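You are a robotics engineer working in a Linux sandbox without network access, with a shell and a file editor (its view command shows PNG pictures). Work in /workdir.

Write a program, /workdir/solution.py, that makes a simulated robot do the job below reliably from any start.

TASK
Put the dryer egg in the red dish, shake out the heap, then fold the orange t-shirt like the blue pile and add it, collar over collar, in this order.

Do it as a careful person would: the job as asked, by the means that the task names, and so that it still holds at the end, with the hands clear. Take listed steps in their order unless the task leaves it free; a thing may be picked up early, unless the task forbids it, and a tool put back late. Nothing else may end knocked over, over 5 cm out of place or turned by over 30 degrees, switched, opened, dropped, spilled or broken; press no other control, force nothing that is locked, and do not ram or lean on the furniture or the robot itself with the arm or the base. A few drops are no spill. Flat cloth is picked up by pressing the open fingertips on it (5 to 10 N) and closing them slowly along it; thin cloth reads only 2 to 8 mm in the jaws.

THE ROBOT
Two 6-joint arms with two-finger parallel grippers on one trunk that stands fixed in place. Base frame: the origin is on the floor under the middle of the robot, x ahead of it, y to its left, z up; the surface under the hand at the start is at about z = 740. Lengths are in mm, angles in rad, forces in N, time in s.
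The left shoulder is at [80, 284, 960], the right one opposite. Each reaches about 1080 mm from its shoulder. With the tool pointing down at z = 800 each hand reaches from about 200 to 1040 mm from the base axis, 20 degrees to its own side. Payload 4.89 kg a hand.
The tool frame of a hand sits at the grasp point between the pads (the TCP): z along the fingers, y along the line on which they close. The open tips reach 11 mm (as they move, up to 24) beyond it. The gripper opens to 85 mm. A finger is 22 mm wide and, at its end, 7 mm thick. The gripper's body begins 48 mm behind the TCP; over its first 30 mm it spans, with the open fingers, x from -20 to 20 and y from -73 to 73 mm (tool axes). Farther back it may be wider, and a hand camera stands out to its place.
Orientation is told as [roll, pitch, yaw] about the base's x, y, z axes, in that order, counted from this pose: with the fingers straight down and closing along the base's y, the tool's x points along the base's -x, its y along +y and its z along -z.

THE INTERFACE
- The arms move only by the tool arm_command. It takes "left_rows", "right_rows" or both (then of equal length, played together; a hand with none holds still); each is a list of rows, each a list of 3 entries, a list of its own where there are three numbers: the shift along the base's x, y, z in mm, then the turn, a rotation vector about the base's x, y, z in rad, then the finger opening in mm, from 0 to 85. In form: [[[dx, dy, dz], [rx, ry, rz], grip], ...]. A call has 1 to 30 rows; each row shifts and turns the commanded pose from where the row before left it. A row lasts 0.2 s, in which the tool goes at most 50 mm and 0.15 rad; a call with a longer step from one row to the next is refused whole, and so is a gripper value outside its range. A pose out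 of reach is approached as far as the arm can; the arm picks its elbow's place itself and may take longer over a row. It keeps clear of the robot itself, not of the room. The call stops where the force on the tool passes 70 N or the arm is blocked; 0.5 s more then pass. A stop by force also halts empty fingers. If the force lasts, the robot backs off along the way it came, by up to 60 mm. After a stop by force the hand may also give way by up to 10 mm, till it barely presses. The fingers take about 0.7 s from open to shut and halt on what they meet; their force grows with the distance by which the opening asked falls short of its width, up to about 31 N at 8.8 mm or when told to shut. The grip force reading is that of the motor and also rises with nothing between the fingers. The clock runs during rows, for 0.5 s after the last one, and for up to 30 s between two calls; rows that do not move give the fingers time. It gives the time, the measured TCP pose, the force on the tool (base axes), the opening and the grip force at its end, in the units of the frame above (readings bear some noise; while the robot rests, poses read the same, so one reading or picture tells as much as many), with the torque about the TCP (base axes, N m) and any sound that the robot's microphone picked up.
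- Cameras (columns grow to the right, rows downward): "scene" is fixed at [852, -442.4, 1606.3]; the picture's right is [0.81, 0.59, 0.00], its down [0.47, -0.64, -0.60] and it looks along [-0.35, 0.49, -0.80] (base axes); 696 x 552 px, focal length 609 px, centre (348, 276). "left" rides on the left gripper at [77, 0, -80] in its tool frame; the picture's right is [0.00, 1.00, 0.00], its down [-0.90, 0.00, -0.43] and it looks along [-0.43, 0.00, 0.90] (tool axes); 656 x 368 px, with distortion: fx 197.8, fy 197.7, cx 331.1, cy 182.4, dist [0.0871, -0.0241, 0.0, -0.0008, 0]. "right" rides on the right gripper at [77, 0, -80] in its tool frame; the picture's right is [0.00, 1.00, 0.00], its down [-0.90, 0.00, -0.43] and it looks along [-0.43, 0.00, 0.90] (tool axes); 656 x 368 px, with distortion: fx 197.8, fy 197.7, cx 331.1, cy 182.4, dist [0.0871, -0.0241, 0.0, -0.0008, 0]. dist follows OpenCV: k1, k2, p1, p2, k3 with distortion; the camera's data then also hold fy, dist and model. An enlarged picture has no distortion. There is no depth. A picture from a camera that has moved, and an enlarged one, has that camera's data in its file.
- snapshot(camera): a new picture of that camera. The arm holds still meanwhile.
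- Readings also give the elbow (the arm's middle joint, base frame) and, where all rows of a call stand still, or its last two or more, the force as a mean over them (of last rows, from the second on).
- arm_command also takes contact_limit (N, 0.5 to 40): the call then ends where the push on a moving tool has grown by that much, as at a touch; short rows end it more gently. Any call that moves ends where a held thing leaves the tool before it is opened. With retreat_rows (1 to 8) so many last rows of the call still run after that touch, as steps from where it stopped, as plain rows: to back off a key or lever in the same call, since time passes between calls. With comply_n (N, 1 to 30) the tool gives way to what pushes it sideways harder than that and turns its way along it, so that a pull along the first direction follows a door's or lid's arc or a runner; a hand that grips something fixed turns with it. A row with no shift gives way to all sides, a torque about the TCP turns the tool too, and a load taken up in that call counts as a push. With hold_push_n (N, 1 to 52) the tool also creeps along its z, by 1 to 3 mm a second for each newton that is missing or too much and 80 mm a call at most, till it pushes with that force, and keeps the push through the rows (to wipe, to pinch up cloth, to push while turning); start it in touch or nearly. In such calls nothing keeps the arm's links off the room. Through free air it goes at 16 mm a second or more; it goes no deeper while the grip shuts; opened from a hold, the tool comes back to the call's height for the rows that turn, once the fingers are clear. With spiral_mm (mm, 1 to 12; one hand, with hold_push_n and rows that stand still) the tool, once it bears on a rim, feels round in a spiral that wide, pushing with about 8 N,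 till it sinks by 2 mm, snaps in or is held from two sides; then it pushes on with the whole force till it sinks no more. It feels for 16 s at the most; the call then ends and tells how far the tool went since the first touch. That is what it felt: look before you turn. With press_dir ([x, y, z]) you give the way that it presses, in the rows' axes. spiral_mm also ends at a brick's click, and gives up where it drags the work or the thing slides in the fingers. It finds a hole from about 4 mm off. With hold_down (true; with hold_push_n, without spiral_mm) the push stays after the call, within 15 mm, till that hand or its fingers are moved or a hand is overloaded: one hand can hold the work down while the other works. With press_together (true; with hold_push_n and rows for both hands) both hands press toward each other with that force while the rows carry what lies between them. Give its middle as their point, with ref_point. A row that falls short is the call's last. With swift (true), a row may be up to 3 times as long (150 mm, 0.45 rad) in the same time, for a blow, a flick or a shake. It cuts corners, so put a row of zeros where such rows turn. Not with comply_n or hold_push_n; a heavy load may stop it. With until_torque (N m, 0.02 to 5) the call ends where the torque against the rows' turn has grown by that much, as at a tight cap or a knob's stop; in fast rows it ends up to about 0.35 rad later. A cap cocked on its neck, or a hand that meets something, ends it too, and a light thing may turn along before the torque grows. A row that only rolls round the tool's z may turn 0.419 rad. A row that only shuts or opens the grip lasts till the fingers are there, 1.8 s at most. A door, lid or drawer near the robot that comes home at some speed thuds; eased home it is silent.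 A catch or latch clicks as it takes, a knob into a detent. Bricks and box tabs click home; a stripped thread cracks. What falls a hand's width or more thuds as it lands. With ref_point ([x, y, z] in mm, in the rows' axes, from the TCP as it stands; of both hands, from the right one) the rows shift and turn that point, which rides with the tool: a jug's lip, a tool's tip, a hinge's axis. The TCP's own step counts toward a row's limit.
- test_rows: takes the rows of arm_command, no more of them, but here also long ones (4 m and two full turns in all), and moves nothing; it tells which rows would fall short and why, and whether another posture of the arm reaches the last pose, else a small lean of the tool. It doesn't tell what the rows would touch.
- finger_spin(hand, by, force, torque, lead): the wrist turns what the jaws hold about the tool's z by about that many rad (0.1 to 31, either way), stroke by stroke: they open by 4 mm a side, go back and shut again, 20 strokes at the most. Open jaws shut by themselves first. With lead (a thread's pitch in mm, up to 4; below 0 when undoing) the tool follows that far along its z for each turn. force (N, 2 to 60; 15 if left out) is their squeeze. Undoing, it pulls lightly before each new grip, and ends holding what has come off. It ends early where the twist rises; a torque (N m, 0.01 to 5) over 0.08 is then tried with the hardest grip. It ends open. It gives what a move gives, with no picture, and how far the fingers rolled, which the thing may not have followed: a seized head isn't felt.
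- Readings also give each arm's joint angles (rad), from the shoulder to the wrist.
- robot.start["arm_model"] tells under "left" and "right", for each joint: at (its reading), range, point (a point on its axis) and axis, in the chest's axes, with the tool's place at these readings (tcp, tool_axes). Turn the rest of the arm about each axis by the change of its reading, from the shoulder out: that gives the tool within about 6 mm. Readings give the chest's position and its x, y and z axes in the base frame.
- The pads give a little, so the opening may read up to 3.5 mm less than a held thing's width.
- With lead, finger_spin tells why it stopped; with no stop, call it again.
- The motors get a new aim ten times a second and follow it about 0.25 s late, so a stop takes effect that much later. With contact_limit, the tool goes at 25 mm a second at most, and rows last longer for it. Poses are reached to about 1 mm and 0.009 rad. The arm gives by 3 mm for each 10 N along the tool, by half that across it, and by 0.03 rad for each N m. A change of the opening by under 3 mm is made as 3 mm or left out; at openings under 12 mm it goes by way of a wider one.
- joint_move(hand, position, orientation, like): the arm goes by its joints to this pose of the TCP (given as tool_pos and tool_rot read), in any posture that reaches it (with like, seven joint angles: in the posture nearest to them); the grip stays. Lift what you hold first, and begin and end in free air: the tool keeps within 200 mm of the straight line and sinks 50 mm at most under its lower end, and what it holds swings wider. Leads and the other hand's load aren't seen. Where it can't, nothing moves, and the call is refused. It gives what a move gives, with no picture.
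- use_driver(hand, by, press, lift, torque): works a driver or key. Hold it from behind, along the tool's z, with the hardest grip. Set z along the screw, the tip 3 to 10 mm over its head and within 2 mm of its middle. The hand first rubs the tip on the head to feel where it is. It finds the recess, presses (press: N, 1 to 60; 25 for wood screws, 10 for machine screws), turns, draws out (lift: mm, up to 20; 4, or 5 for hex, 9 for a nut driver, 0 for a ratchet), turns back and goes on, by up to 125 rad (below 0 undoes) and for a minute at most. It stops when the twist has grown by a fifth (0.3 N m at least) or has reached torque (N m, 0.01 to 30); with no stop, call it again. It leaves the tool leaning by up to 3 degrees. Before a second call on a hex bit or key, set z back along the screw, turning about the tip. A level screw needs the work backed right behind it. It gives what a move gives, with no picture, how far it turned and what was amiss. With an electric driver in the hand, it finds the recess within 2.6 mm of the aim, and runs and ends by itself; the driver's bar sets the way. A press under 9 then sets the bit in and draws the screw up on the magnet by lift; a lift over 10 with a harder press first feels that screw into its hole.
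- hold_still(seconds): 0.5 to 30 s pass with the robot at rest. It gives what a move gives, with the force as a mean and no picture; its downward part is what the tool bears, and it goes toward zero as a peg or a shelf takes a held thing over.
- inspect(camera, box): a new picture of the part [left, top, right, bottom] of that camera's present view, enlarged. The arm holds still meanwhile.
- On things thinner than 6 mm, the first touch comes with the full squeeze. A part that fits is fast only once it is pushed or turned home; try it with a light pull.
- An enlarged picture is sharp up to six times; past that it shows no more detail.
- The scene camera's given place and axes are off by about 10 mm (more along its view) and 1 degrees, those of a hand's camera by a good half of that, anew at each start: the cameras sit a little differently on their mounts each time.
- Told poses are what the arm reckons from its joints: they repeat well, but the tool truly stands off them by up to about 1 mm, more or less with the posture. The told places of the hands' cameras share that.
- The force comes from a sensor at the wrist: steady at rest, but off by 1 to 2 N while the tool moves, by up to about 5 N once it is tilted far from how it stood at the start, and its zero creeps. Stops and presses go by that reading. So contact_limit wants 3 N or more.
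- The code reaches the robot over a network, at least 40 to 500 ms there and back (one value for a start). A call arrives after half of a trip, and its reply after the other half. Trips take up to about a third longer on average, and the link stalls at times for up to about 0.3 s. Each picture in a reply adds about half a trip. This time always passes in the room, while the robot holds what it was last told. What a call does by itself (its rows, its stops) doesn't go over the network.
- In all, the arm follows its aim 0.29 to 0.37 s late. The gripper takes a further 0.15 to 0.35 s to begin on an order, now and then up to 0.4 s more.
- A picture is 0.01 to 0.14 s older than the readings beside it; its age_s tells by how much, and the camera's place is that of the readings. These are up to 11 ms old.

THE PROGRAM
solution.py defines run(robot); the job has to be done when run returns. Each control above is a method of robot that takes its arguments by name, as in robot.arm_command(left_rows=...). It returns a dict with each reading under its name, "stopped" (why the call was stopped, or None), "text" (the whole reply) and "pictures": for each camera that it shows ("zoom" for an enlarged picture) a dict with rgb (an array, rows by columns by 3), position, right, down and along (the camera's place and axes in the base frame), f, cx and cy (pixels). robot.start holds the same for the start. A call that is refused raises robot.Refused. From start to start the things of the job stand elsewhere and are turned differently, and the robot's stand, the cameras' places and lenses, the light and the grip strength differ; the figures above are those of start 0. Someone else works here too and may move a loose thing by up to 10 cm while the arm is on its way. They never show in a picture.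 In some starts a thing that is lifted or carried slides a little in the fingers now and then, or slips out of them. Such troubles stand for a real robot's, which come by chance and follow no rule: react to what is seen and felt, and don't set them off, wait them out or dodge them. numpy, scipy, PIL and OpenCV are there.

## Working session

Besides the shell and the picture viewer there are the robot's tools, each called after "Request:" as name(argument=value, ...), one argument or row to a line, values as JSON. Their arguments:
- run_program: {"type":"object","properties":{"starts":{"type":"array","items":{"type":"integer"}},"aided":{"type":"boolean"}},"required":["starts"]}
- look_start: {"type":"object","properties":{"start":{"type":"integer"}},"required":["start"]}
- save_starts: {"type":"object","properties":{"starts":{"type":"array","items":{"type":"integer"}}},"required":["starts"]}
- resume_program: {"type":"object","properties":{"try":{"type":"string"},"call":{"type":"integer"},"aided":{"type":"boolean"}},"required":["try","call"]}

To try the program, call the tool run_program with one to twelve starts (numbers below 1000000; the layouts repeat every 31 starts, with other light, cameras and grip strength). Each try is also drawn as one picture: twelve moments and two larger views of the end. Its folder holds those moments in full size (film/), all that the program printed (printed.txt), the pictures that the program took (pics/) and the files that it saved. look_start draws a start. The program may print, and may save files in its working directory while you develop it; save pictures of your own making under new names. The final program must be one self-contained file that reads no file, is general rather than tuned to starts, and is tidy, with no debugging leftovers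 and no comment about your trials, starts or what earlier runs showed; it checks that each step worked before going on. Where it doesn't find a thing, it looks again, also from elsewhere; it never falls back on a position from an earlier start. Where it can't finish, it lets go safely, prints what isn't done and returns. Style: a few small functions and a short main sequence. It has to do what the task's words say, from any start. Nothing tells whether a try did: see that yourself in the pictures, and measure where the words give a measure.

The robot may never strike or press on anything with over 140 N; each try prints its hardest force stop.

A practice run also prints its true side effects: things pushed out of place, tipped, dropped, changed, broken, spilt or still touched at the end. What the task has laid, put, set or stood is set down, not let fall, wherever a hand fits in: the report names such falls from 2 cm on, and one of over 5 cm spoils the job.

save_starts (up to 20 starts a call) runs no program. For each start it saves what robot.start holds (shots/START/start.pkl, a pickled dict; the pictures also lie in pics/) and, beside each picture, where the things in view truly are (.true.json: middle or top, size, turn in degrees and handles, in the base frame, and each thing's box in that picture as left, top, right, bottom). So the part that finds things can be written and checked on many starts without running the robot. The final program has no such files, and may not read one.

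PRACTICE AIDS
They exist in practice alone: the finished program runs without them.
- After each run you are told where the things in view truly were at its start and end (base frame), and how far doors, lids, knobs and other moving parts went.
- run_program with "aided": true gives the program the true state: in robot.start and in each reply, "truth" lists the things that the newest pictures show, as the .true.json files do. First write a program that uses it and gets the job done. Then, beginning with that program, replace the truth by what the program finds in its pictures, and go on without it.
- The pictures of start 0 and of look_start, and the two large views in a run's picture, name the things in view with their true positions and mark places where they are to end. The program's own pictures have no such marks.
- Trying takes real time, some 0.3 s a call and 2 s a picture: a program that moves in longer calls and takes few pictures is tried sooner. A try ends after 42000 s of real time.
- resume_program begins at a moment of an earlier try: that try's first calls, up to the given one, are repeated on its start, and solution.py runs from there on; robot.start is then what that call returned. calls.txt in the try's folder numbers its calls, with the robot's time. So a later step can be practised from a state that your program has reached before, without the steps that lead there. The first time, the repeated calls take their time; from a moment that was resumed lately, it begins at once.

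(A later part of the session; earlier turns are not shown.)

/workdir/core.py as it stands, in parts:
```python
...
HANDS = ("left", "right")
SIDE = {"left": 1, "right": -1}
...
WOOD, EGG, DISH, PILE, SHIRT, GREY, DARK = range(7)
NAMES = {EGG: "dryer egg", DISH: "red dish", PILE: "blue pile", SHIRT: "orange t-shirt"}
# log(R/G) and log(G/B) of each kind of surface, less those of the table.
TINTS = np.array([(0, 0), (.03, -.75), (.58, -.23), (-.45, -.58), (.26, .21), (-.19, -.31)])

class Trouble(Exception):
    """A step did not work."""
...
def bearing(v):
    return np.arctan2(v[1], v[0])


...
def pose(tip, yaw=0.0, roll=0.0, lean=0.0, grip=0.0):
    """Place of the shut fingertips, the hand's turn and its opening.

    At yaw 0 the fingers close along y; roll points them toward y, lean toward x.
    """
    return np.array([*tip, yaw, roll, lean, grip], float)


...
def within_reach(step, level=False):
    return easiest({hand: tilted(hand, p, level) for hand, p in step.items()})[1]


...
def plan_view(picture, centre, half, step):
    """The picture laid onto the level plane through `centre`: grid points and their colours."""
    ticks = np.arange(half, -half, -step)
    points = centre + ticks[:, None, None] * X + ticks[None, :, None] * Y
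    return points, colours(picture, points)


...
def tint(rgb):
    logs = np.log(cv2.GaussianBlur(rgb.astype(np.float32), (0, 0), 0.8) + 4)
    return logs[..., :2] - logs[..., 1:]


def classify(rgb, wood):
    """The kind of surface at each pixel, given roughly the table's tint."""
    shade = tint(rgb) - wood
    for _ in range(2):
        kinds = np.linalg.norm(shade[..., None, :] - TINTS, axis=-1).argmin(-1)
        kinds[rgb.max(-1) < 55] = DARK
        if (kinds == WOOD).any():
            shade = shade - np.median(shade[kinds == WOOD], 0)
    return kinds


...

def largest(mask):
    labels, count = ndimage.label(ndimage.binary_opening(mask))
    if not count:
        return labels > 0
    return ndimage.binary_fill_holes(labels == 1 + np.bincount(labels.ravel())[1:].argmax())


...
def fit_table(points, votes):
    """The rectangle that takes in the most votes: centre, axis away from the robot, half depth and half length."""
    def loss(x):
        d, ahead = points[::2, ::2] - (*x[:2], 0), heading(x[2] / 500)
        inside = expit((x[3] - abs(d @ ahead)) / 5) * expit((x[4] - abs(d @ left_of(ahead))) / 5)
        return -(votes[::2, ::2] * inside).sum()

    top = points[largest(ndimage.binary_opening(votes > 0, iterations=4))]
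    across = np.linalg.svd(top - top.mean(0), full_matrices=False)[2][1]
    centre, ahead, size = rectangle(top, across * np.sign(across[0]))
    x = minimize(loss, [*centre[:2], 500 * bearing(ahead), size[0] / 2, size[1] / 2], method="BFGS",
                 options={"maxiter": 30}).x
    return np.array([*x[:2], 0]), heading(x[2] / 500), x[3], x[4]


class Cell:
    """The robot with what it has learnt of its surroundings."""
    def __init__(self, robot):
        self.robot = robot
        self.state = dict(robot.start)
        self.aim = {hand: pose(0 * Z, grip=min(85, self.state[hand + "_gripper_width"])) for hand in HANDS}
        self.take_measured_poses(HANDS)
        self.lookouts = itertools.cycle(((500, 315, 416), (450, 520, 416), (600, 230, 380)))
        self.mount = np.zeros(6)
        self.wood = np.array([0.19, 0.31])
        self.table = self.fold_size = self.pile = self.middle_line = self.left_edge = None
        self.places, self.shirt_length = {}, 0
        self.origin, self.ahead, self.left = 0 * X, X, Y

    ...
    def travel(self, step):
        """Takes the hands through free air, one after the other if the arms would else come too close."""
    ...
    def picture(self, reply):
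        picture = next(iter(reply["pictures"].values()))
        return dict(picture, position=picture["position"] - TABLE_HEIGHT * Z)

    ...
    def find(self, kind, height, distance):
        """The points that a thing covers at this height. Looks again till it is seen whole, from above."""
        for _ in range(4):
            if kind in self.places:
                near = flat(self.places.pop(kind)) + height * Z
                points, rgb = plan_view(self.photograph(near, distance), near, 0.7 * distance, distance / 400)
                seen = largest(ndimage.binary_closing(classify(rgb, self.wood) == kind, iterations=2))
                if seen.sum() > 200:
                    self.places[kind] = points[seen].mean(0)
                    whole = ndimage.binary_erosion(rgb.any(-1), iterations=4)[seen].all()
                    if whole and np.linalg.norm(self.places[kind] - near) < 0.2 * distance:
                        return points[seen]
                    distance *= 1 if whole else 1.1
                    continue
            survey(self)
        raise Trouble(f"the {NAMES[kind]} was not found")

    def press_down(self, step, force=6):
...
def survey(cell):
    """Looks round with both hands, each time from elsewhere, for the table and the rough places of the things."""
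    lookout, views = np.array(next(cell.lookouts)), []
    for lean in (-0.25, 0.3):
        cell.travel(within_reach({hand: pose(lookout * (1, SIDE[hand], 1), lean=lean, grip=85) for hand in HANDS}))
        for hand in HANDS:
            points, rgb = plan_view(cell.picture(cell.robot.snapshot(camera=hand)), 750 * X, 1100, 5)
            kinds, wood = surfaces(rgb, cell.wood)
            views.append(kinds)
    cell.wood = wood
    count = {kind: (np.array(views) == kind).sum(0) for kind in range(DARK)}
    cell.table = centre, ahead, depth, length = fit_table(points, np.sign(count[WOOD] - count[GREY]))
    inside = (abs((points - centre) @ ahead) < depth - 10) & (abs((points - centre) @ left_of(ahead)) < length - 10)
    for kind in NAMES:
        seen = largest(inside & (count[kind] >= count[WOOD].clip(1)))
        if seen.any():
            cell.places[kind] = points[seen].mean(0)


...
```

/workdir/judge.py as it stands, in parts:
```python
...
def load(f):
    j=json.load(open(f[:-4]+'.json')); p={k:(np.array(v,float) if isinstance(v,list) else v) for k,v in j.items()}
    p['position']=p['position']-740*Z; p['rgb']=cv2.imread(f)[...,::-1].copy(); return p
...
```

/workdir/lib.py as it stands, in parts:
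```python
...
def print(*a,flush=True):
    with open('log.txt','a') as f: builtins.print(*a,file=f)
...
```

```bash
cd /workdir && cp core.py tmp/old_core.py && python - <<'E'
s=open('core.py').read()
a=s[s.index('def classify(rgb, wood):'):s.index('def largest(mask):')]
s=s.replace(a,'''def table_tint(rgb, roughly, leeways):
    """Homes in on the tint that most of the bright pixels share, looking ever closer round the last guess."""
    shades, weights = tint(rgb).reshape(-1, 2), (rgb[..., 0].ravel() / 255) ** 4 + 1e-9
    for leeway in leeways:
        nearness = np.exp(-((shades - roughly) ** 2).sum(1) / (2 * leeway ** 2))
        roughly = np.average(shades, 0, weights * nearness)
    return roughly


def classify(rgb, wood):
    """The kind of surface at each pixel, given nearly the table's tint."""
    shade = tint(rgb) - table_tint(rgb, wood, (0.05, 0.04))
    kinds = np.linalg.norm(shade[..., None, :] - TINTS, axis=-1).argmin(-1)
    kinds[rgb.max(-1) < 55] = DARK
    return kinds


def surfaces(rgb, wood):
    """Kinds of surface in a wide view, where the duller floor is not taken for the table."""
    light, kinds = cv2.GaussianBlur(rgb[..., 0], (0, 0), 1.5), classify(rgb, wood)
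    woody = kinds == WOOD
    kinds[woody & (light < cv2.threshold(light[woody], 0, 255, cv2.THRESH_OTSU)[0])] = GREY
    return kinds


''')
a=s[s.index("    lookout, views = np.array(next(cell.lookouts)), []"):s.index("    count = {kind: (np.array(views)")]
s=s.replace(a,'''    lookout, views, woods = np.array(next(cell.lookouts)), [], {}
    for lean in (-0.25, 0.3):
        cell.travel(within_reach({hand: pose(lookout * (1, SIDE[hand], 1), lean=lean, grip=85) for hand in HANDS}))
        for hand in HANDS:
            points, rgb = plan_view(cell.picture(cell.robot.snapshot(camera=hand)), 750 * X, 1100, 5)
            if hand not in woods:
                woods[hand] = table_tint(rgb, WOOD_TINT, np.geomspace(0.25, 0.04, 8))
            views.append(surfaces(rgb, woods[hand]))
    cell.wood = woods["right"]
''')
s=s.replace("        self.wood = np.array([0.19, 0.31])\n","        self.wood = WOOD_TINT\n")
s=s.replace('''# log(R/G) and log(G/B) of each kind of surface, less those of the table.
''','''WOOD_TINT = np.array([0.19, 0.31])  # log(R/G) and log(G/B) of the table in neutral light
# The tint of each kind of surface, less that of the table.
''')
a='''            survey(self)
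        raise Trouble(f"the {NAMES[kind]} was not found")'''; assert a in s
s=s.replace(a,'''            survey(self)
        self.places.pop(kind, None)
        raise Trouble(f"the {NAMES[kind]} was not found")''')
open('core.py','w').write(s)
E
cat > tmp/casts.py <<'E'
"""survey under synthetic colour casts"""
import sys,glob,re,pickle; sys.path.insert(0,'/workdir')
from judge import *
import core
from multiprocessing import Pool
start=pickle.load(open(glob.glob('shots/*/start.pkl')[0],'rb'))
def cast(p,d,b):
    g=np.exp([d[0],0,-d[1]]); g=b*g/ (g@[.3,.59,.11]); return dict(p,rgb=np.clip(p['rgb']*g,0,255).astype(np.uint8))
def do(P):
    class R:
        def snapshot(s,camera): return Q.pop(0)
    R.start=start; Q=list(P); c=Cell(R()); c.travel=lambda s:None; c.picture=lambda p:p; survey(c); return c
def one(r):
    S=[f for f in sorted(glob.glob(r+'/pics/*.png')) if not f.endswith('zoom.png')][3:7]; P=[load(f) for f in S]
    c0=do(P); wl=table_tint(plan_view(P[0],750*X,1100,5)[1],WOOD_TINT,np.geomspace(.25,.04,8))
    out=[r[5:]+' L%.2f %.2f R%.2f %.2f'%(*wl,*c0.wood)+' table %s %.0fd %.0fx%.0f'%(np.round(c0.table[0][:2]),np.degrees(bearing(c0.table[1])),2*c0.table[2],2*c0.table[3])+' '+' '.join('%d,%d'%tuple(c0.places[k][:2]) if k in c0.places else '--' for k in NAMES)]
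    for t,b in(((.40,.48),1.0),((.0,.12),1.0),((.36,.25),1.1),((.05,.42),.8),((.33,.42),1.15)):
        c=do([cast(p,np.array(t)-(wl,c0.wood)[i%2],b) for i,p in enumerate(P)])
        e=[np.abs(c.wood-t).max()*100,np.linalg.norm(c.table[0]-c0.table[0]),abs(np.degrees(bearing(c.table[1])-bearing(c0.table[1]))),abs(c.table[2]-c0.table[2]),abs(c.table[3]-c0.table[3]),*[np.linalg.norm(c.places[k]-c0.places[k]) if k in c.places else 999 for k in NAMES if k in c0.places]]
        if e[0]>8 or max(e[1:])>20 or e[2]>3: out.append(f'      {t} {b}: {np.round(e).astype(int)}')
    return '\n'.join(out)
if __name__=='__main__':
    cv2.setNumThreads(0)
    for r in sorted([r for p in sys.argv[1].split(',') for r in glob.glob('runs/'+p)]): print(one(r),flush=True)
E
export OMP_NUM_THREADS=1 OPENBLAS_NUM_THREADS=1; (timeout 560 python tmp/casts.py '042_*,048_*' > tmp/c1.txt &  timeout 560 python tmp/casts.py '053_*,061_*' > tmp/c2.txt; wait); cat tmp/c1.txt tmp/c2.txt
```

```text
042_start435 L0.21 0.33 R0.19 0.34 table [863. 124.] 45d 696x1195 765,-180 909,-302 1105,-158 532,284
      (0.33, 0.42) 1.15: [10  3  0  6  6  1  1 12  4]
042_start440 L0.15 0.30 R0.19 0.29 table [847.  20.] -1d 698x1202 616,-170 588,-367 826,-345 811,367
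      (0.4, 0.48) 1.0: [  6 155  11  37 120   0   1   2   3]
      (0.36, 0.25) 1.1: [  5 335  10  89 300   2   1   8   5]
      (0.33, 0.42) 1.15: [  6 347   8 105 314   3   2  26   7]
042_start442 L0.16 0.26 R0.18 0.27 table [853.  40.] 0d 689x1186 603,-146 610,-322 834,-295 727,407
      (0.33, 0.42) 1.15: [10  2  0  3  2  4  1  1  1]
042_start443 L0.15 0.28 R0.15 0.27 table [798. -66.] 0d 697x1200 561,-202 551,-390 760,-428 682,245
      (0.4, 0.48) 1.0: [11 65  0 66  7  1  2  2  5]
      (0.36, 0.25) 1.1: [  5 121   1  76  90   1   1   1   9]
      (0.33, 0.42) 1.15: [  6 483  11  52 467   2   2   1  11]
042_start449 L0.17 0.27 R0.17 0.23 table [698. -32.] -0d 704x1183 482,-183 446,-381 681,-394 658,347
      (0.33, 0.42) 1.15: [8 6 1 8 6 0 3 3 8]
042_start451 L0.18 0.31 R0.10 0.29 table [852.  24.] 0d 691x1182 589,-94 605,-336 830,-344 717,411
      (0.4, 0.48) 1.0: [  7 343   9  97 286   4   0   2   9]
      (0.36, 0.25) 1.1: [  6 345   9 101 287   4   0   2  11]
      (0.33, 0.42) 1.15: [  7 352   8 119 302   3   1   2  13]
042_start456 L0.14 0.23 R0.15 0.23 table [645.  21.] -0d 695x1197 387,-128 378,-314 622,-351 525,333
      (0.36, 0.25) 1.1: [9 2 0 5 4 1 1 1 1]
      (0.33, 0.42) 1.15: [13 11  0  8 17  2  1  1  2]
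042_start459 L0.13 0.28 R0.16 0.26 table [849. -65.] -1d 692x1201 626,-243 590,-408 810,-438 717,270
      (0.4, 0.48) 1.0: [8 4 0 4 2 1 1 1 2]
      (0.36, 0.25) 1.1: [ 12 136   2 109  88   1   2   1   4]
      (0.33, 0.42) 1.15: [ 16 168   2 143 106   0   2   3   7]
042_start460 L0.13 0.27 R0.17 0.28 table [647.  21.] -0d 694x1201 402,-117 388,-298 633,-341 520,290
042_start461 L0.18 0.27 R0.15 0.24 table [844. 125.] 0d 688x1208 587,-53 583,-231 822,-233 722,451
      (0.33, 0.42) 1.15: [9 3 0 3 2 4 2 1 5]
042_start463 L0.22 0.36 R0.14 0.30 table [790. -24.] 0d 680x1178 533,-171 521,-383 761,-353 733,349
042_start464 L0.23 0.31 R0.20 0.32 table [837. -72.] -0d 681x1193 557,-240 586,-430 808,-444 813,235
      (0.36, 0.25) 1.1: [10  2  0  3  4  1  1  1  1]
      (0.33, 0.42) 1.15: [14  3  0  4  5  1  1  1  1]
048_start465 L0.08 0.26 R0.12 0.25 table [852.  20.] 0d 686x1190 574,-150 591,-288 800,-295 731,402
      (0.4, 0.48) 1.0: [  2 238  15  40 225   1   2   3   1]
      (0.36, 0.25) 1.1: [  4 237   9 117 226   2   2   5   2]
      (0.33, 0.42) 1.15: [  7 211   9 124 265   3   2   8   4]
048_start466 L0.24 0.35 R0.19 0.35 table [858. 125.] 44d 694x1200 756,-179 898,-294 1093,-165 531,281
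      (0.4, 0.48) 1.0: [  4 169   0   1 169   1 999 999   0]
      (0.36, 0.25) 1.1: [  7 173   0   2 173   1 999 999   2]
      (0.33, 0.42) 1.15: [ 11 173   0   2 173   1 999 999   2]
048_start467 L0.17 0.25 R0.18 0.23 table [708. -21.] 1d 709x1204 480,-180 450,-361 683,-403 598,347
      (0.36, 0.25) 1.1: [ 10 100   2  12 100   2   2   0   5]
      (0.33, 0.42) 1.15: [ 14 117   3  26 119   1   3   4   6]
048_start468 L0.18 0.31 R0.19 0.29 table [ 600. -420.] -0d 698x1199 338,-563 315,-767 551,-802 508,-170
      (0.36, 0.25) 1.1: [ 12 443   1  43 574   0   2   5   2]
      (0.33, 0.42) 1.15: [ 16 371   2  46 627   1   2  19   2]
048_start469 L0.21 0.34 R0.19 0.31 table [ 540. -381.] -0d 695x1210 288,-577 263,-736 509,-756 475,-101
      (0.33, 0.42) 1.15: [12  3  0  5  6  0  2  1  0]
048_start470 L0.18 0.26 R0.16 0.22 table [848.  75.] 0d 681x1177 621,-91 593,-254 805,-252 689,415
048_start471 L0.14 0.21 R0.11 0.19 table [842.  31.] 0d 689x1190 610,-166 581,-357 819,-337 813,396
      (0.4, 0.48) 1.0: [ 16 312   6 127 296   1   2  45   3]
      (0.36, 0.25) 1.1: [  5 183   1 168 550   2   2  34  18]
      (0.33, 0.42) 1.15: [  8 162   1 168 600 236   2  35 582]
048_start472 L0.20 0.32 R0.17 0.31 table [683. 129.] 0d 699x1192 473,1 425,-201 636,-204 642,500
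      (0.33, 0.42) 1.15: [ 11 219   1  77 217   1   1   4   4]
048_start473 L0.10 0.29 R0.21 0.36 table [845.  32.] 0d 689x1189 595,-155 604,-335 830,-308 720,403
      (0.33, 0.42) 1.15: [ 6 78  1 81  2  2  1  2  6]
048_start474 L0.14 0.24 R0.11 0.23 table [815. -70.] 0d 714x1214 570,-210 559,-396 773,-437 695,252
048_start475 L0.15 0.29 R0.14 0.23 table [748.  28.] 1d 701x1199 485,-140 512,-300 731,-304 618,316
048_start476 L0.17 0.23 R0.15 0.21 table [711.  23.] -0d 711x1205 423,-99 446,-314 682,-336 589,281
053_start477 L0.17 0.25 R0.14 0.25 table [701.  39.] -1d 712x1193 413,-88 426,-328 673,-319 560,364
053_start478 L0.19 0.31 R0.17 0.28 table [750. 126.] 1d 697x1182 481,-52 493,-238 717,-234 646,416
053_start479 L0.18 0.28 R0.20 0.29 table [646.  30.] -1d 702x1199 412,-113 375,-362 615,-344 528,361
      (0.36, 0.25) 1.1: [10  7  0  4  8  1  1  1  1]
      (0.33, 0.42) 1.15: [ 14 125   4  16 122   1   2   1   5]
053_start480 L0.12 0.27 R0.19 0.29 table [700. -18.] -0d 702x1198 487,-173 453,-371 680,-380 655,353
053_start481 L0.31 0.36 R0.17 0.30 table [834.  25.] -0d 676x1178 557,-98 619,-320 824,-333 804,342
      (0.33, 0.42) 1.15: [ 5 83  1 86  1  0  1  1  1]
053_start482 L0.26 0.36 R0.20 0.31 table [851.  30.] -1d 696x1202 582,-97 599,-347 827,-356 720,425
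053_start483 L0.16 0.24 R0.17 0.24 table [602. -24.] -0d 707x1197 296,-226 353,-405 580,-378 475,329
      (0.4, 0.48) 1.0: [ 8 92  1  4 90  0  2  2  1]
      (0.36, 0.25) 1.1: [ 12 226   3  13 225   0   2   6   2]
      (0.33, 0.42) 1.15: [ 16 263   2  29 273   0   2  11   2]
053_start484 L0.17 0.31 R0.17 0.27 table [696. -18.] -0d 703x1200 474,-181 432,-356 660,-357 646,371
053_start485 L0.20 0.31 R0.20 0.29 table [744.  75.] -0d 700x1203 455,-68 487,-299 705,-294 706,437
053_start486 L0.23 0.34 R0.20 0.29 table [691. -23.] 0d 699x1199 436,-219 420,-353 664,-375 659,327
053_start487 L0.18 0.29 R0.15 0.25 table [644.  24.] -1d 692x1189 390,-122 384,-301 619,-341 528,333
      (0.4, 0.48) 1.0: [ 18 306   4  33 300   0   2   3   5]
      (0.36, 0.25) 1.1: [ 22 303   4  40 299 297   2   5   5]
      (0.33, 0.42) 1.15: [  27  301    4   42  306  289    2   12 1159]
053_start488 L0.22 0.34 R0.14 0.27 table [697. 135.] -0d 693x1193 416,-26 424,-215 671,-227 664,484
061_start489 L0.18 0.32 R0.17 0.30 table [ 697. -136.] -0d 703x1211 421,-303 467,-455 678,-508 649,186
061_start490 L0.20 0.30 R0.18 0.28 table [843. -72.] -0d 681x1188 623,-247 588,-412 807,-441 710,252
061_start491 L0.15 0.31 R0.16 0.28 table [641.  33.] -1d 694x1193 395,-110 382,-293 625,-334 515,296
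      (0.4, 0.48) 1.0: [  5 180   4  34 170   0   0  11   1]
      (0.36, 0.25) 1.1: [  9 267   2  49 260 263   1  19 587]
      (0.33, 0.42) 1.15: [ 13 270   2  49 266 315   1  21 613]
061_start492 L0.23 0.34 R0.20 0.32 table [847. 120.] -0d 686x1181 593,-50 588,-225 818,-226 729,450
061_start493 L0.21 0.34 R0.21 0.32 table [700.  24.] -1d 701x1200 412,-179 414,-343 670,-318 666,335
061_start494 L0.19 0.29 R0.15 0.26 table [792. -14.] -0d 682x1181 533,-165 519,-375 755,-342 740,358
061_start495 L0.19 0.34 R0.19 0.33 table [858. -71.] 0d 699x1191 566,-235 594,-427 815,-435 830,229
      (0.36, 0.25) 1.1: [10  2  0  3  8  1  1  4  2]
      (0.33, 0.42) 1.15: [ 13 109   1 109  44   1   3   7   4]
061_start496 L0.17 0.29 R0.21 0.31 table [857.  25.] -0d 694x1186 586,-157 598,-298 810,-306 735,412
      (0.33, 0.42) 1.15: [  4 197  12  26 219   3   1  11   7]
061_start497 L0.16 0.30 R0.17 0.31 table [859. 125.] 45d 702x1183 771,-184 914,-307 1101,-173 531,278
      (0.0, 0.12) 1.0: [  1 159   0   1 159   1 999 136   0]
061_start498 L0.18 0.31 R0.22 0.31 table [702. -22.] -0d 704x1204 477,-182 445,-365 676,-407 595,345
061_start499 L0.28 0.36 R0.30 0.40 table [ 592. -429.] -1d 710x1214 332,-574 311,-783 547,-816 505,-172
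061_start500 L0.21 0.31 R0.34 0.39 table [ 545. -380.] 0d 695x1207 296,-580 275,-737 521,-759 479,-94
      (0.33, 0.42) 1.15: [10  4  0  4  6  1  2  1  0]
```

```bash
cd /workdir && cat > tmp/castview.py <<'E'
import sys; sys.path.insert(0,'/workdir'); sys.path.insert(0,'/workdir/tmp')
from casts import *
COL=np.array([(200,180,130),(160,0,220),(255,0,0),(0,0,255),(255,140,0),(110,110,110),(0,0,0)],np.uint8)
rows=[]
for name,t,b in eval(sys.argv[1]):
    r=glob.glob('runs/*_start%d'%name)[0]; S=[f for f in sorted(glob.glob(r+'/pics/*.png')) if not f.endswith('zoom.png')][3:7]; P=[load(f) for f in S]
    w=[table_tint(plan_view(p,750*X,1100,5)[1],WOOD_TINT,np.geomspace(.25,.04,8)) for p in P[:2]]
    if t: P=[cast(p,np.array(t)-w[i%2],b) for i,p in enumerate(P)]
    V=[plan_view(p,750*X,1100,5)[1] for p in P]; w=[table_tint(v,WOOD_TINT,np.geomspace(.25,.04,8)) for v in V[:2]]; print(name,np.round(w,2).tolist())
    K=[COL[surfaces(v,w[i%2])] for i,v in enumerate(V)]
    rows.append(np.hstack([cv2.resize(x[60:380],(225,164),interpolation=cv2.INTER_AREA) for pair in zip(V,K) for x in pair]))
cv2.imwrite('tmp/v.png',np.vstack(rows)[...,::-1])
E
python tmp/castview.py '[(451,None,1),(451,(.4,.48),1),(465,(.4,.48),1),(466,(.4,.48),1),(487,(.4,.48),1),(491,(.36,.25),1.1),(497,(0,.12),1),(500,None,1)]'
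```

```text
451 []Traceback (most recent call last):
  File "/workdir/tmp/castview.py", line 11, in <module>
    rows.append(np.hstack([cv2.resize(x[60:380],(225,164),interpolation=cv2.INTER_AREA) for pair in zip(V,K) for x in pair]))
                ~~~~~~~~~^^^^^^^^^^^^^^^^^^^^^^^^^^^^^^^^^^^^^^^^^^^^^^^^^^^^^^^^^^^^^^^^^^^^^^^^^^^^^^^^^^^^^^^^^^^^^^^^^^^
    return _nx.concatenate(arrs, 1, dtype=dtype, casting=casting)
           ~~~~~~~~~~~~~~~^^^^^^^^^^^^^^^^^^^^^^^^^^^^^^^^^^^^^^^
ValueError: need at least one array to concatenate
```

View /workdir/tmp/v.png

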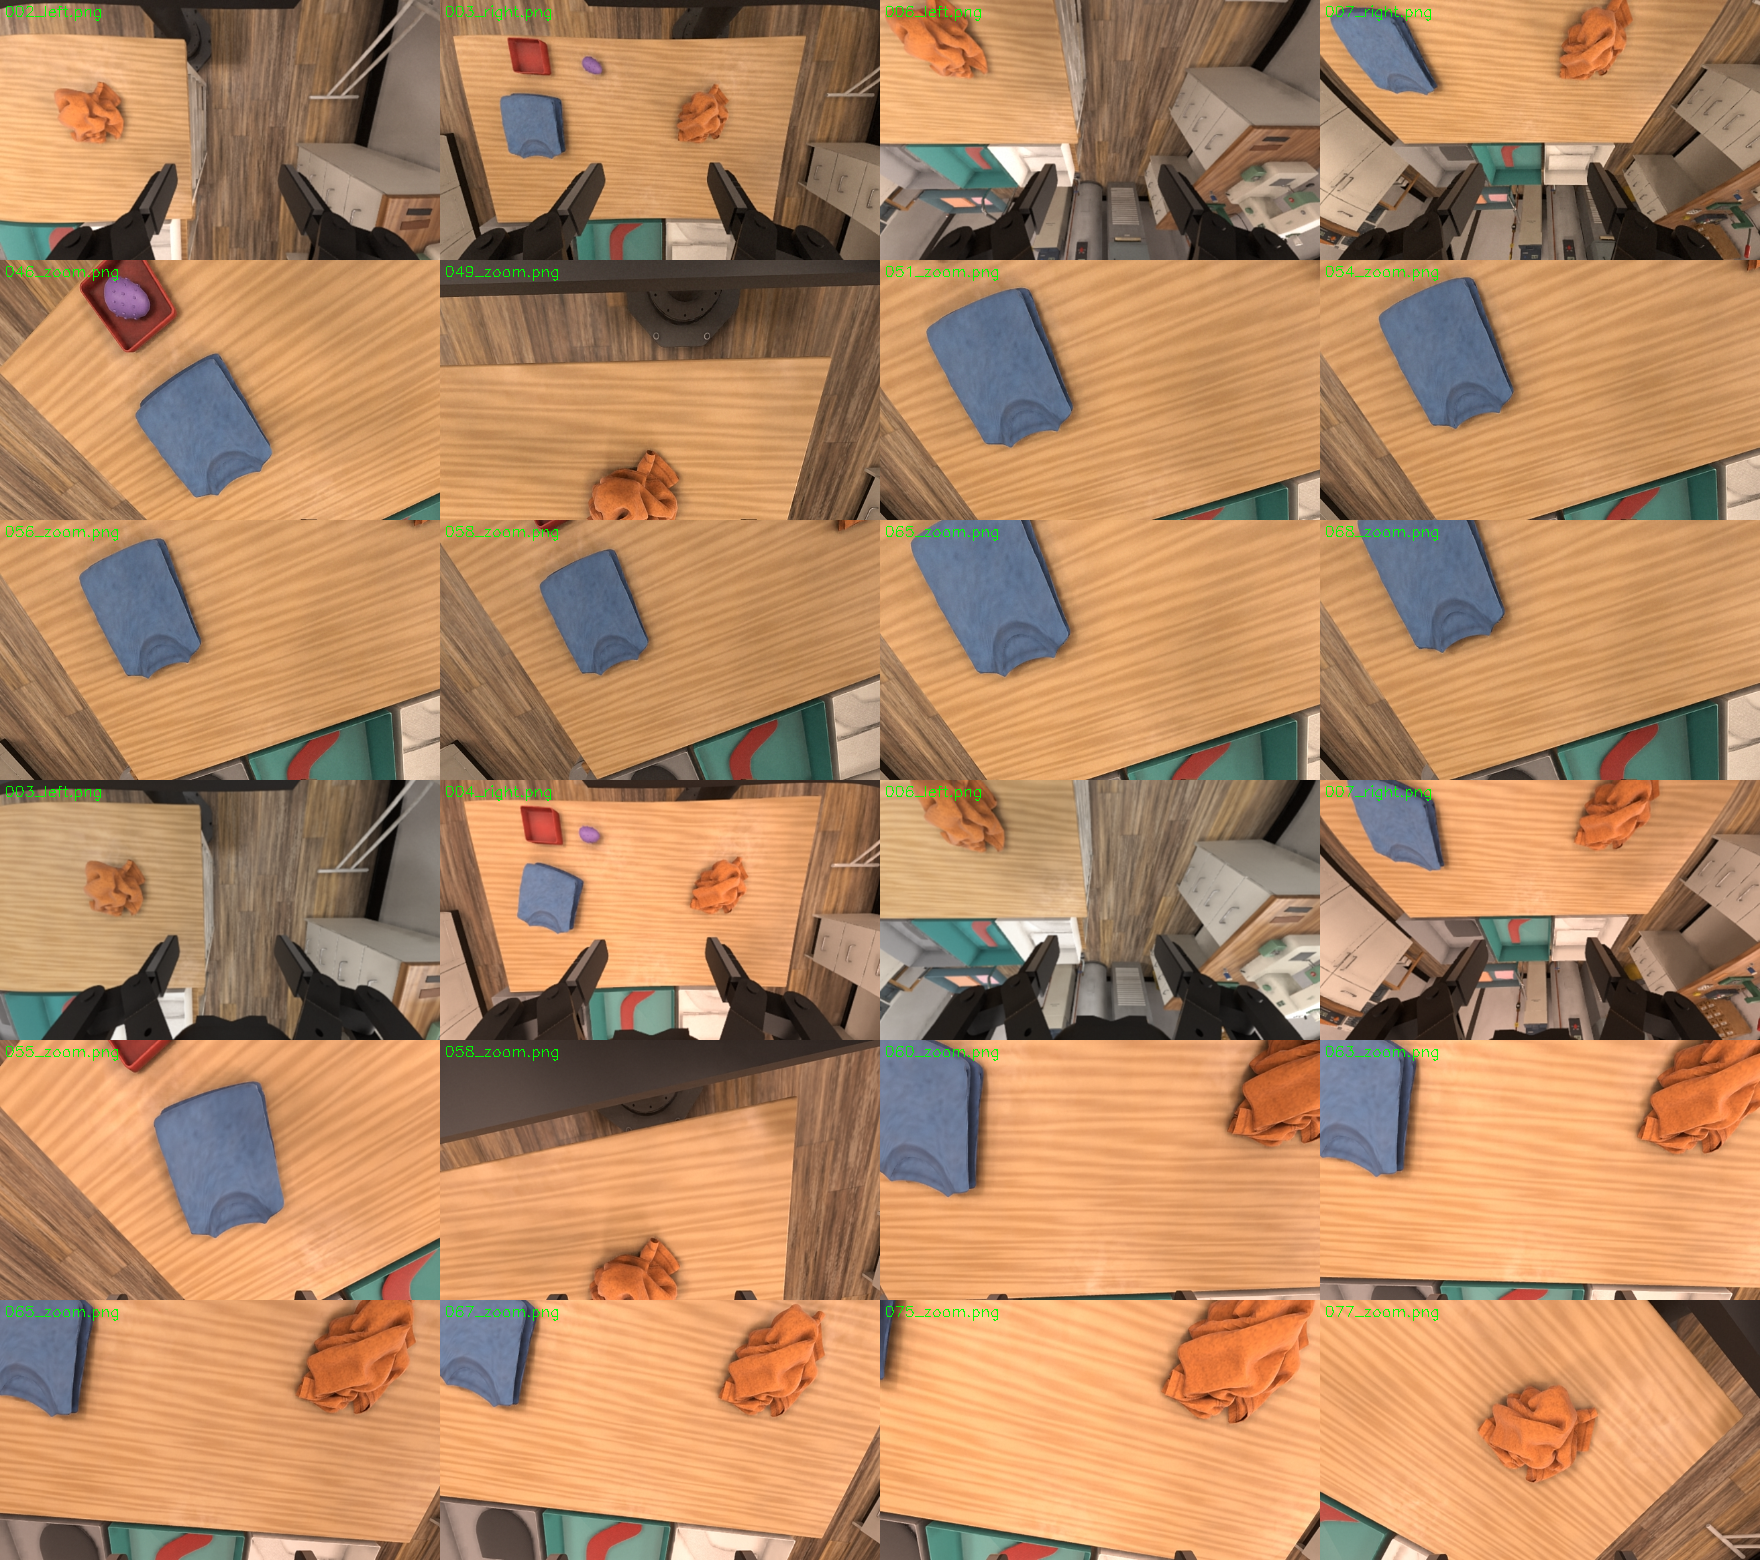

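```bash
cd /workdir && sed -i "s|r=glob.glob('runs/\*_start%d'%name)\[0\]|r=sorted(glob.glob('runs/*_start%d'%name))[0]|" tmp/castview.py && python tmp/castview.py '[(451,None,1),(451,(.4,.48),1),(465,(.4,.48),1),(466,(.4,.48),1),(487,(.4,.48),1),(491,(.36,.25),1.1),(497,(0,.12),1),(500,None,1)]' && cp tmp/v.png tmp/v2.png
```

```text
451 [[0.18, 0.31], [0.1, 0.29]]
451 [[0.39, 0.48], [0.43, 0.41]]
465 [[0.36, 0.41], [0.38, 0.47]]
466 [[0.4, 0.48], [0.36, 0.47]]
487 [[0.33, 0.48], [0.22, 0.48]]
491 [[0.14, 0.26], [0.27, 0.26]]
497 [[0.0, 0.12], [0.0, 0.13]]
500 [[0.21, 0.31], [0.34, 0.39]]
```

View /workdir/tmp/v2.png

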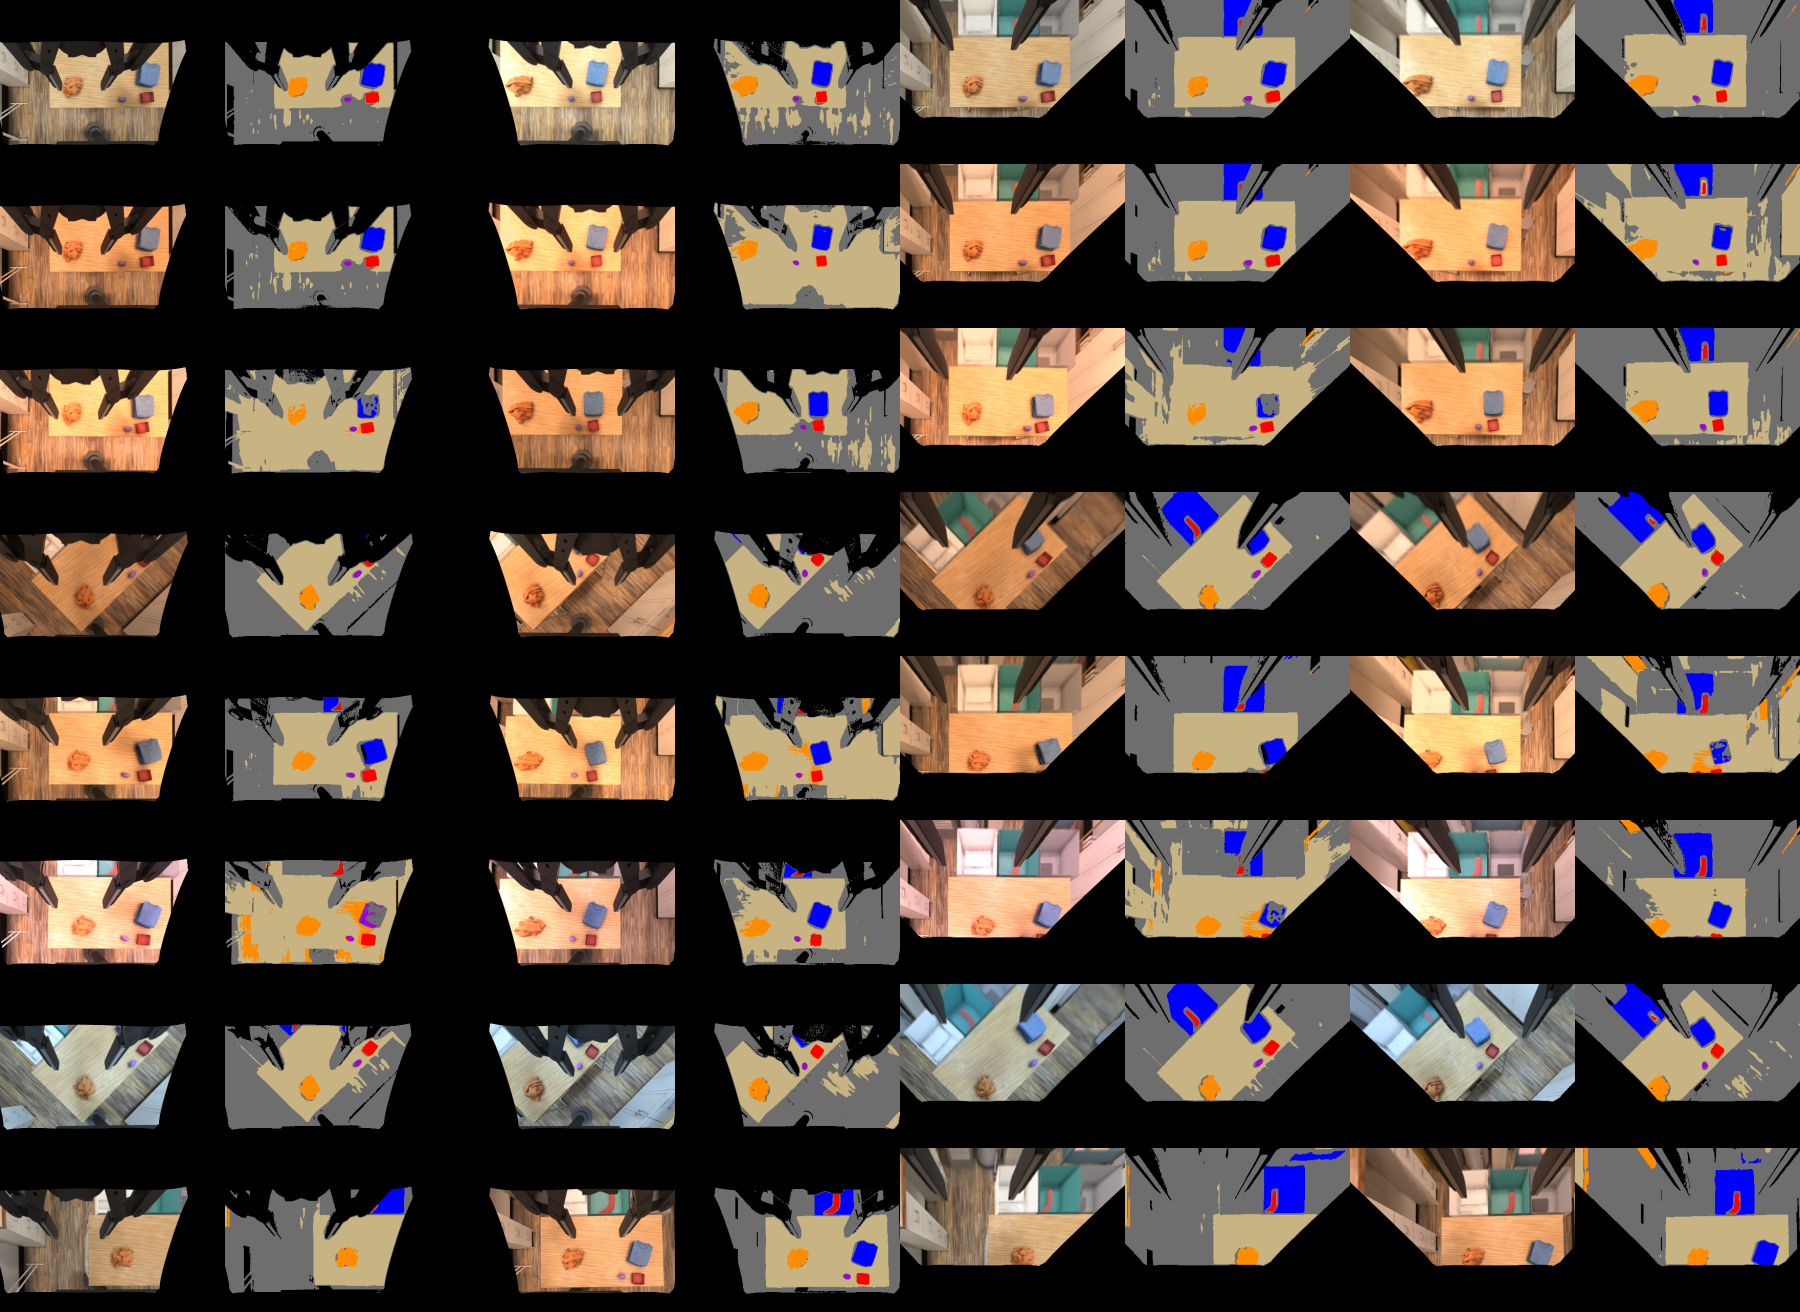

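```bash
cd /workdir && python - <<'E'
s=open('core.py').read()
a=s[s.index('def table_tint('):s.index('def classify(')]
s=s.replace(a,'''def table_tint(rgb, roughly, leeways):
    """Homes in on the tint that most bright pixels share, looking ever closer round the last guess."""
    shades, red = tint(rgb).reshape(-1, 2), rgb[..., 0].ravel() / 255
    weights = np.where(red < 0.99, red ** 4, 0.05) + 1e-9  # glaring pixels tell little
    for leeway in leeways:
        nearness = np.exp(-((shades - roughly) ** 2).sum(1) / (2 * leeway ** 2))
        roughly = np.average(shades, 0, weights * nearness)
    return roughly


''')
a=s[s.index('def surfaces('):s.index('def largest(')]
s=s.replace(a,'''def surfaces(rgb, wood):
    """Kinds of surface in a wide view, where the duller floor is not taken for the table."""
    light, kinds = cv2.GaussianBlur(rgb[..., 1], (0, 0), 1.5), classify(rgb, wood)
    woody = light[kinds == WOOD]
    dull = cv2.threshold(woody[woody > 0.4 * np.percentile(woody, 90)], 0, 255, cv2.THRESH_OTSU)[0]
    kinds[(kinds == WOOD) & (light < dull)] = GREY
    return kinds


''')
a=s[s.index('    x = minimize(loss'):s.index('    return np.array([*x[:2], 0]), heading')]
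s=s.replace(a,'''    fits = [minimize(loss, [*centre[:2], 500 * bearing(ahead), size[0] / 2, size[1] / 2 + hidden], method="BFGS",
                     options={"maxiter": 40}) for hidden in (0, 300)]
    x = min(fits, key=lambda fit: fit.fun).x
''')
s=s.replace("fit_table(points, np.sign(count[WOOD] - count[GREY]))","fit_table(points, np.sign(count[WOOD] - count[GREY]) - 0.1)")
open('core.py','w').write(s)
E
export OMP_NUM_THREADS=1 OPENBLAS_NUM_THREADS=1; (timeout 560 python tmp/casts.py '042_*,048_*' > tmp/c1.txt &  timeout 560 python tmp/casts.py '053_*,061_*' > tmp/c2.txt; wait); cat tmp/c1.txt tmp/c2.txt | sed -E 's/ [0-9-]+,[0-9-]+//g'
```

```text
042_start435 L0.21 0.33 R0.19 0.34 table [864. 125.] 45d 694x1193
      (0.4, 0.48) 1.0: [10  1  0  2  0  1  0 13  2]
      (0.36, 0.25) 1.1: [22  2  1  3  1  4  3 24 23]
      (0.33, 0.42) 1.15: [22  3  1  3  0  2  1 28 59]
042_start440 L0.15 0.30 R0.19 0.30 table [841.  20.] -1d 675x1197
      (0.4, 0.48) 1.0: [8 4 0 5 2 2 1 2 4]
      (0.33, 0.42) 1.15: [ 8  2  0  3  2  1  0 25  7]
042_start442 L0.16 0.26 R0.18 0.27 table [853.  39.] 0d 683x1183
      (0.33, 0.42) 1.15: [8 3 0 4 1 1 0 2 2]
042_start443 L0.15 0.28 R0.16 0.27 table [800. -65.] 1d 693x1197
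042_start449 L0.17 0.27 R0.17 0.23 table [698. -32.] 0d 701x1175
042_start451 L0.18 0.31 R0.14 0.25 table [854.  24.] 0d 683x1177
      (0.33, 0.42) 1.15: [ 3 27  0  3 24  1  1  3  8]
042_start456 L0.14 0.23 R0.15 0.23 table [647.  19.] -0d 692x1191
042_start459 L0.13 0.28 R0.16 0.26 table [851. -65.] -0d 689x1198
      (0.33, 0.42) 1.15: [9 4 0 2 2 1 1 2 6]
042_start460 L0.13 0.27 R0.17 0.28 table [649.  21.] -0d 691x1196
042_start461 L0.18 0.27 R0.15 0.24 table [845. 125.] 1d 685x1203
042_start463 L0.22 0.36 R0.14 0.30 table [792. -24.] 0d 676x1174
042_start464 L0.23 0.31 R0.20 0.32 table [839. -72.] -0d 677x1190
048_start465 L0.12 0.20 R0.12 0.25 table [852.  18.] 0d 675x1182
      (0.33, 0.42) 1.15: [8 7 0 2 1 1 1 2 4]
048_start466 L0.24 0.35 R0.19 0.35 table [859. 126.] 44d 692x1196
      (0.36, 0.25) 1.1: [13  1  0  1  0  1  2 15  4]
      (0.33, 0.42) 1.15: [ 22 181   1   4 180   6 999 999  89]
048_start467 L0.17 0.25 R0.18 0.24 table [709. -21.] 1d 705x1199
048_start468 L0.18 0.31 R0.19 0.29 table [ 602. -419.] -0d 690x1192
048_start469 L0.21 0.34 R0.19 0.31 table [ 541. -383.] -0d 691x1201
048_start470 L0.18 0.26 R0.16 0.22 table [850.  75.] 0d 680x1174
048_start471 L0.15 0.21 R0.12 0.19 table [845.  31.] 0d 685x1186
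      (0.4, 0.48) 1.0: [ 8  1  0  1  0  1  0 26  8]
      (0.36, 0.25) 1.1: [ 8  1  0  1  0  1  0 27 12]
      (0.33, 0.42) 1.15: [ 8  1  0  2  0  0  1 27 20]
048_start472 L0.20 0.32 R0.17 0.31 table [685. 129.] 0d 692x1188
048_start473 L0.10 0.29 R0.21 0.36 table [845.  32.] 0d 685x1187
048_start474 L0.14 0.24 R0.11 0.23 table [815. -70.] 0d 713x1211
048_start475 L0.15 0.29 R0.14 0.23 table [749.  29.] 1d 698x1197
048_start476 L0.17 0.23 R0.15 0.21 table [712.  23.] -0d 707x1202
053_start477 L0.17 0.25 R0.14 0.25 table [702.  38.] -1d 709x1189
053_start478 L0.19 0.31 R0.17 0.28 table [751. 126.] 1d 693x1179
053_start479 L0.18 0.28 R0.20 0.29 table [649.  30.] -1d 700x1195
      (0.33, 0.42) 1.15: [9 0 0 0 1 1 0 2 2]
053_start480 L0.12 0.27 R0.19 0.29 table [701. -18.] -0d 698x1195
053_start481 L0.31 0.37 R0.17 0.30 table [836.  23.] -0d 675x1173
      (0.33, 0.42) 1.15: [10  3  0  2  9  1  0  2  1]
053_start482 L0.26 0.36 R0.20 0.31 table [850.  30.] -0d 689x1199
053_start483 L0.16 0.24 R0.17 0.25 table [603. -22.] -0d 701x1191
      (0.33, 0.42) 1.15: [8 1 0 1 1 1 1 4 2]
053_start484 L0.17 0.31 R0.17 0.27 table [697. -17.] -0d 702x1195
053_start485 L0.20 0.31 R0.20 0.29 table [744.  75.] -0d 699x1200
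053_start486 L0.23 0.34 R0.20 0.29 table [693. -24.] 0d 697x1196
053_start487 L0.18 0.29 R0.17 0.26 table [645.  24.] -1d 685x1183
      (0.4, 0.48) 1.0: [10  2  0  1  3  2  1  2  2]
      (0.36, 0.25) 1.1: [9 3 0 2 2 3 1 1 1]
      (0.33, 0.42) 1.15: [10  3  0  2  1  3  1  1  1]
053_start488 L0.22 0.35 R0.14 0.27 table [698. 135.] -0d 689x1191
061_start489 L0.18 0.32 R0.17 0.30 table [ 698. -135.] -0d 697x1205
061_start490 L0.20 0.30 R0.18 0.28 table [844. -72.] -0d 677x1186
061_start491 L0.18 0.32 R0.17 0.29 table [643.  33.] -0d 688x1185
061_start492 L0.23 0.34 R0.20 0.32 table [849. 120.] -0d 683x1177
061_start493 L0.21 0.34 R0.21 0.32 table [701.  24.] -1d 697x1198
061_start494 L0.19 0.29 R0.15 0.26 table [792. -11.] -0d 678x1171
061_start495 L0.20 0.34 R0.19 0.33 table [859. -69.] 0d 691x1186
061_start496 L0.17 0.30 R0.21 0.31 table [857.  25.] 0d 689x1183
061_start497 L0.16 0.30 R0.17 0.31 table [859. 127.] 45d 698x1180
      (0.4, 0.48) 1.0: [8 1 0 1 0 0 0 3 0]
      (0.36, 0.25) 1.1: [14  2  0  2  1  1  1 11  8]
      (0.33, 0.42) 1.15: [12  1  0  0  1  1  0 12  2]
061_start498 L0.18 0.31 R0.22 0.31 table [703. -23.] 0d 700x1201
061_start499 L0.28 0.36 R0.30 0.40 table [ 593. -429.] -1d 706x1209
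061_start500 L0.21 0.31 R0.35 0.39 table [ 546. -381.] 0d 692x1202
```

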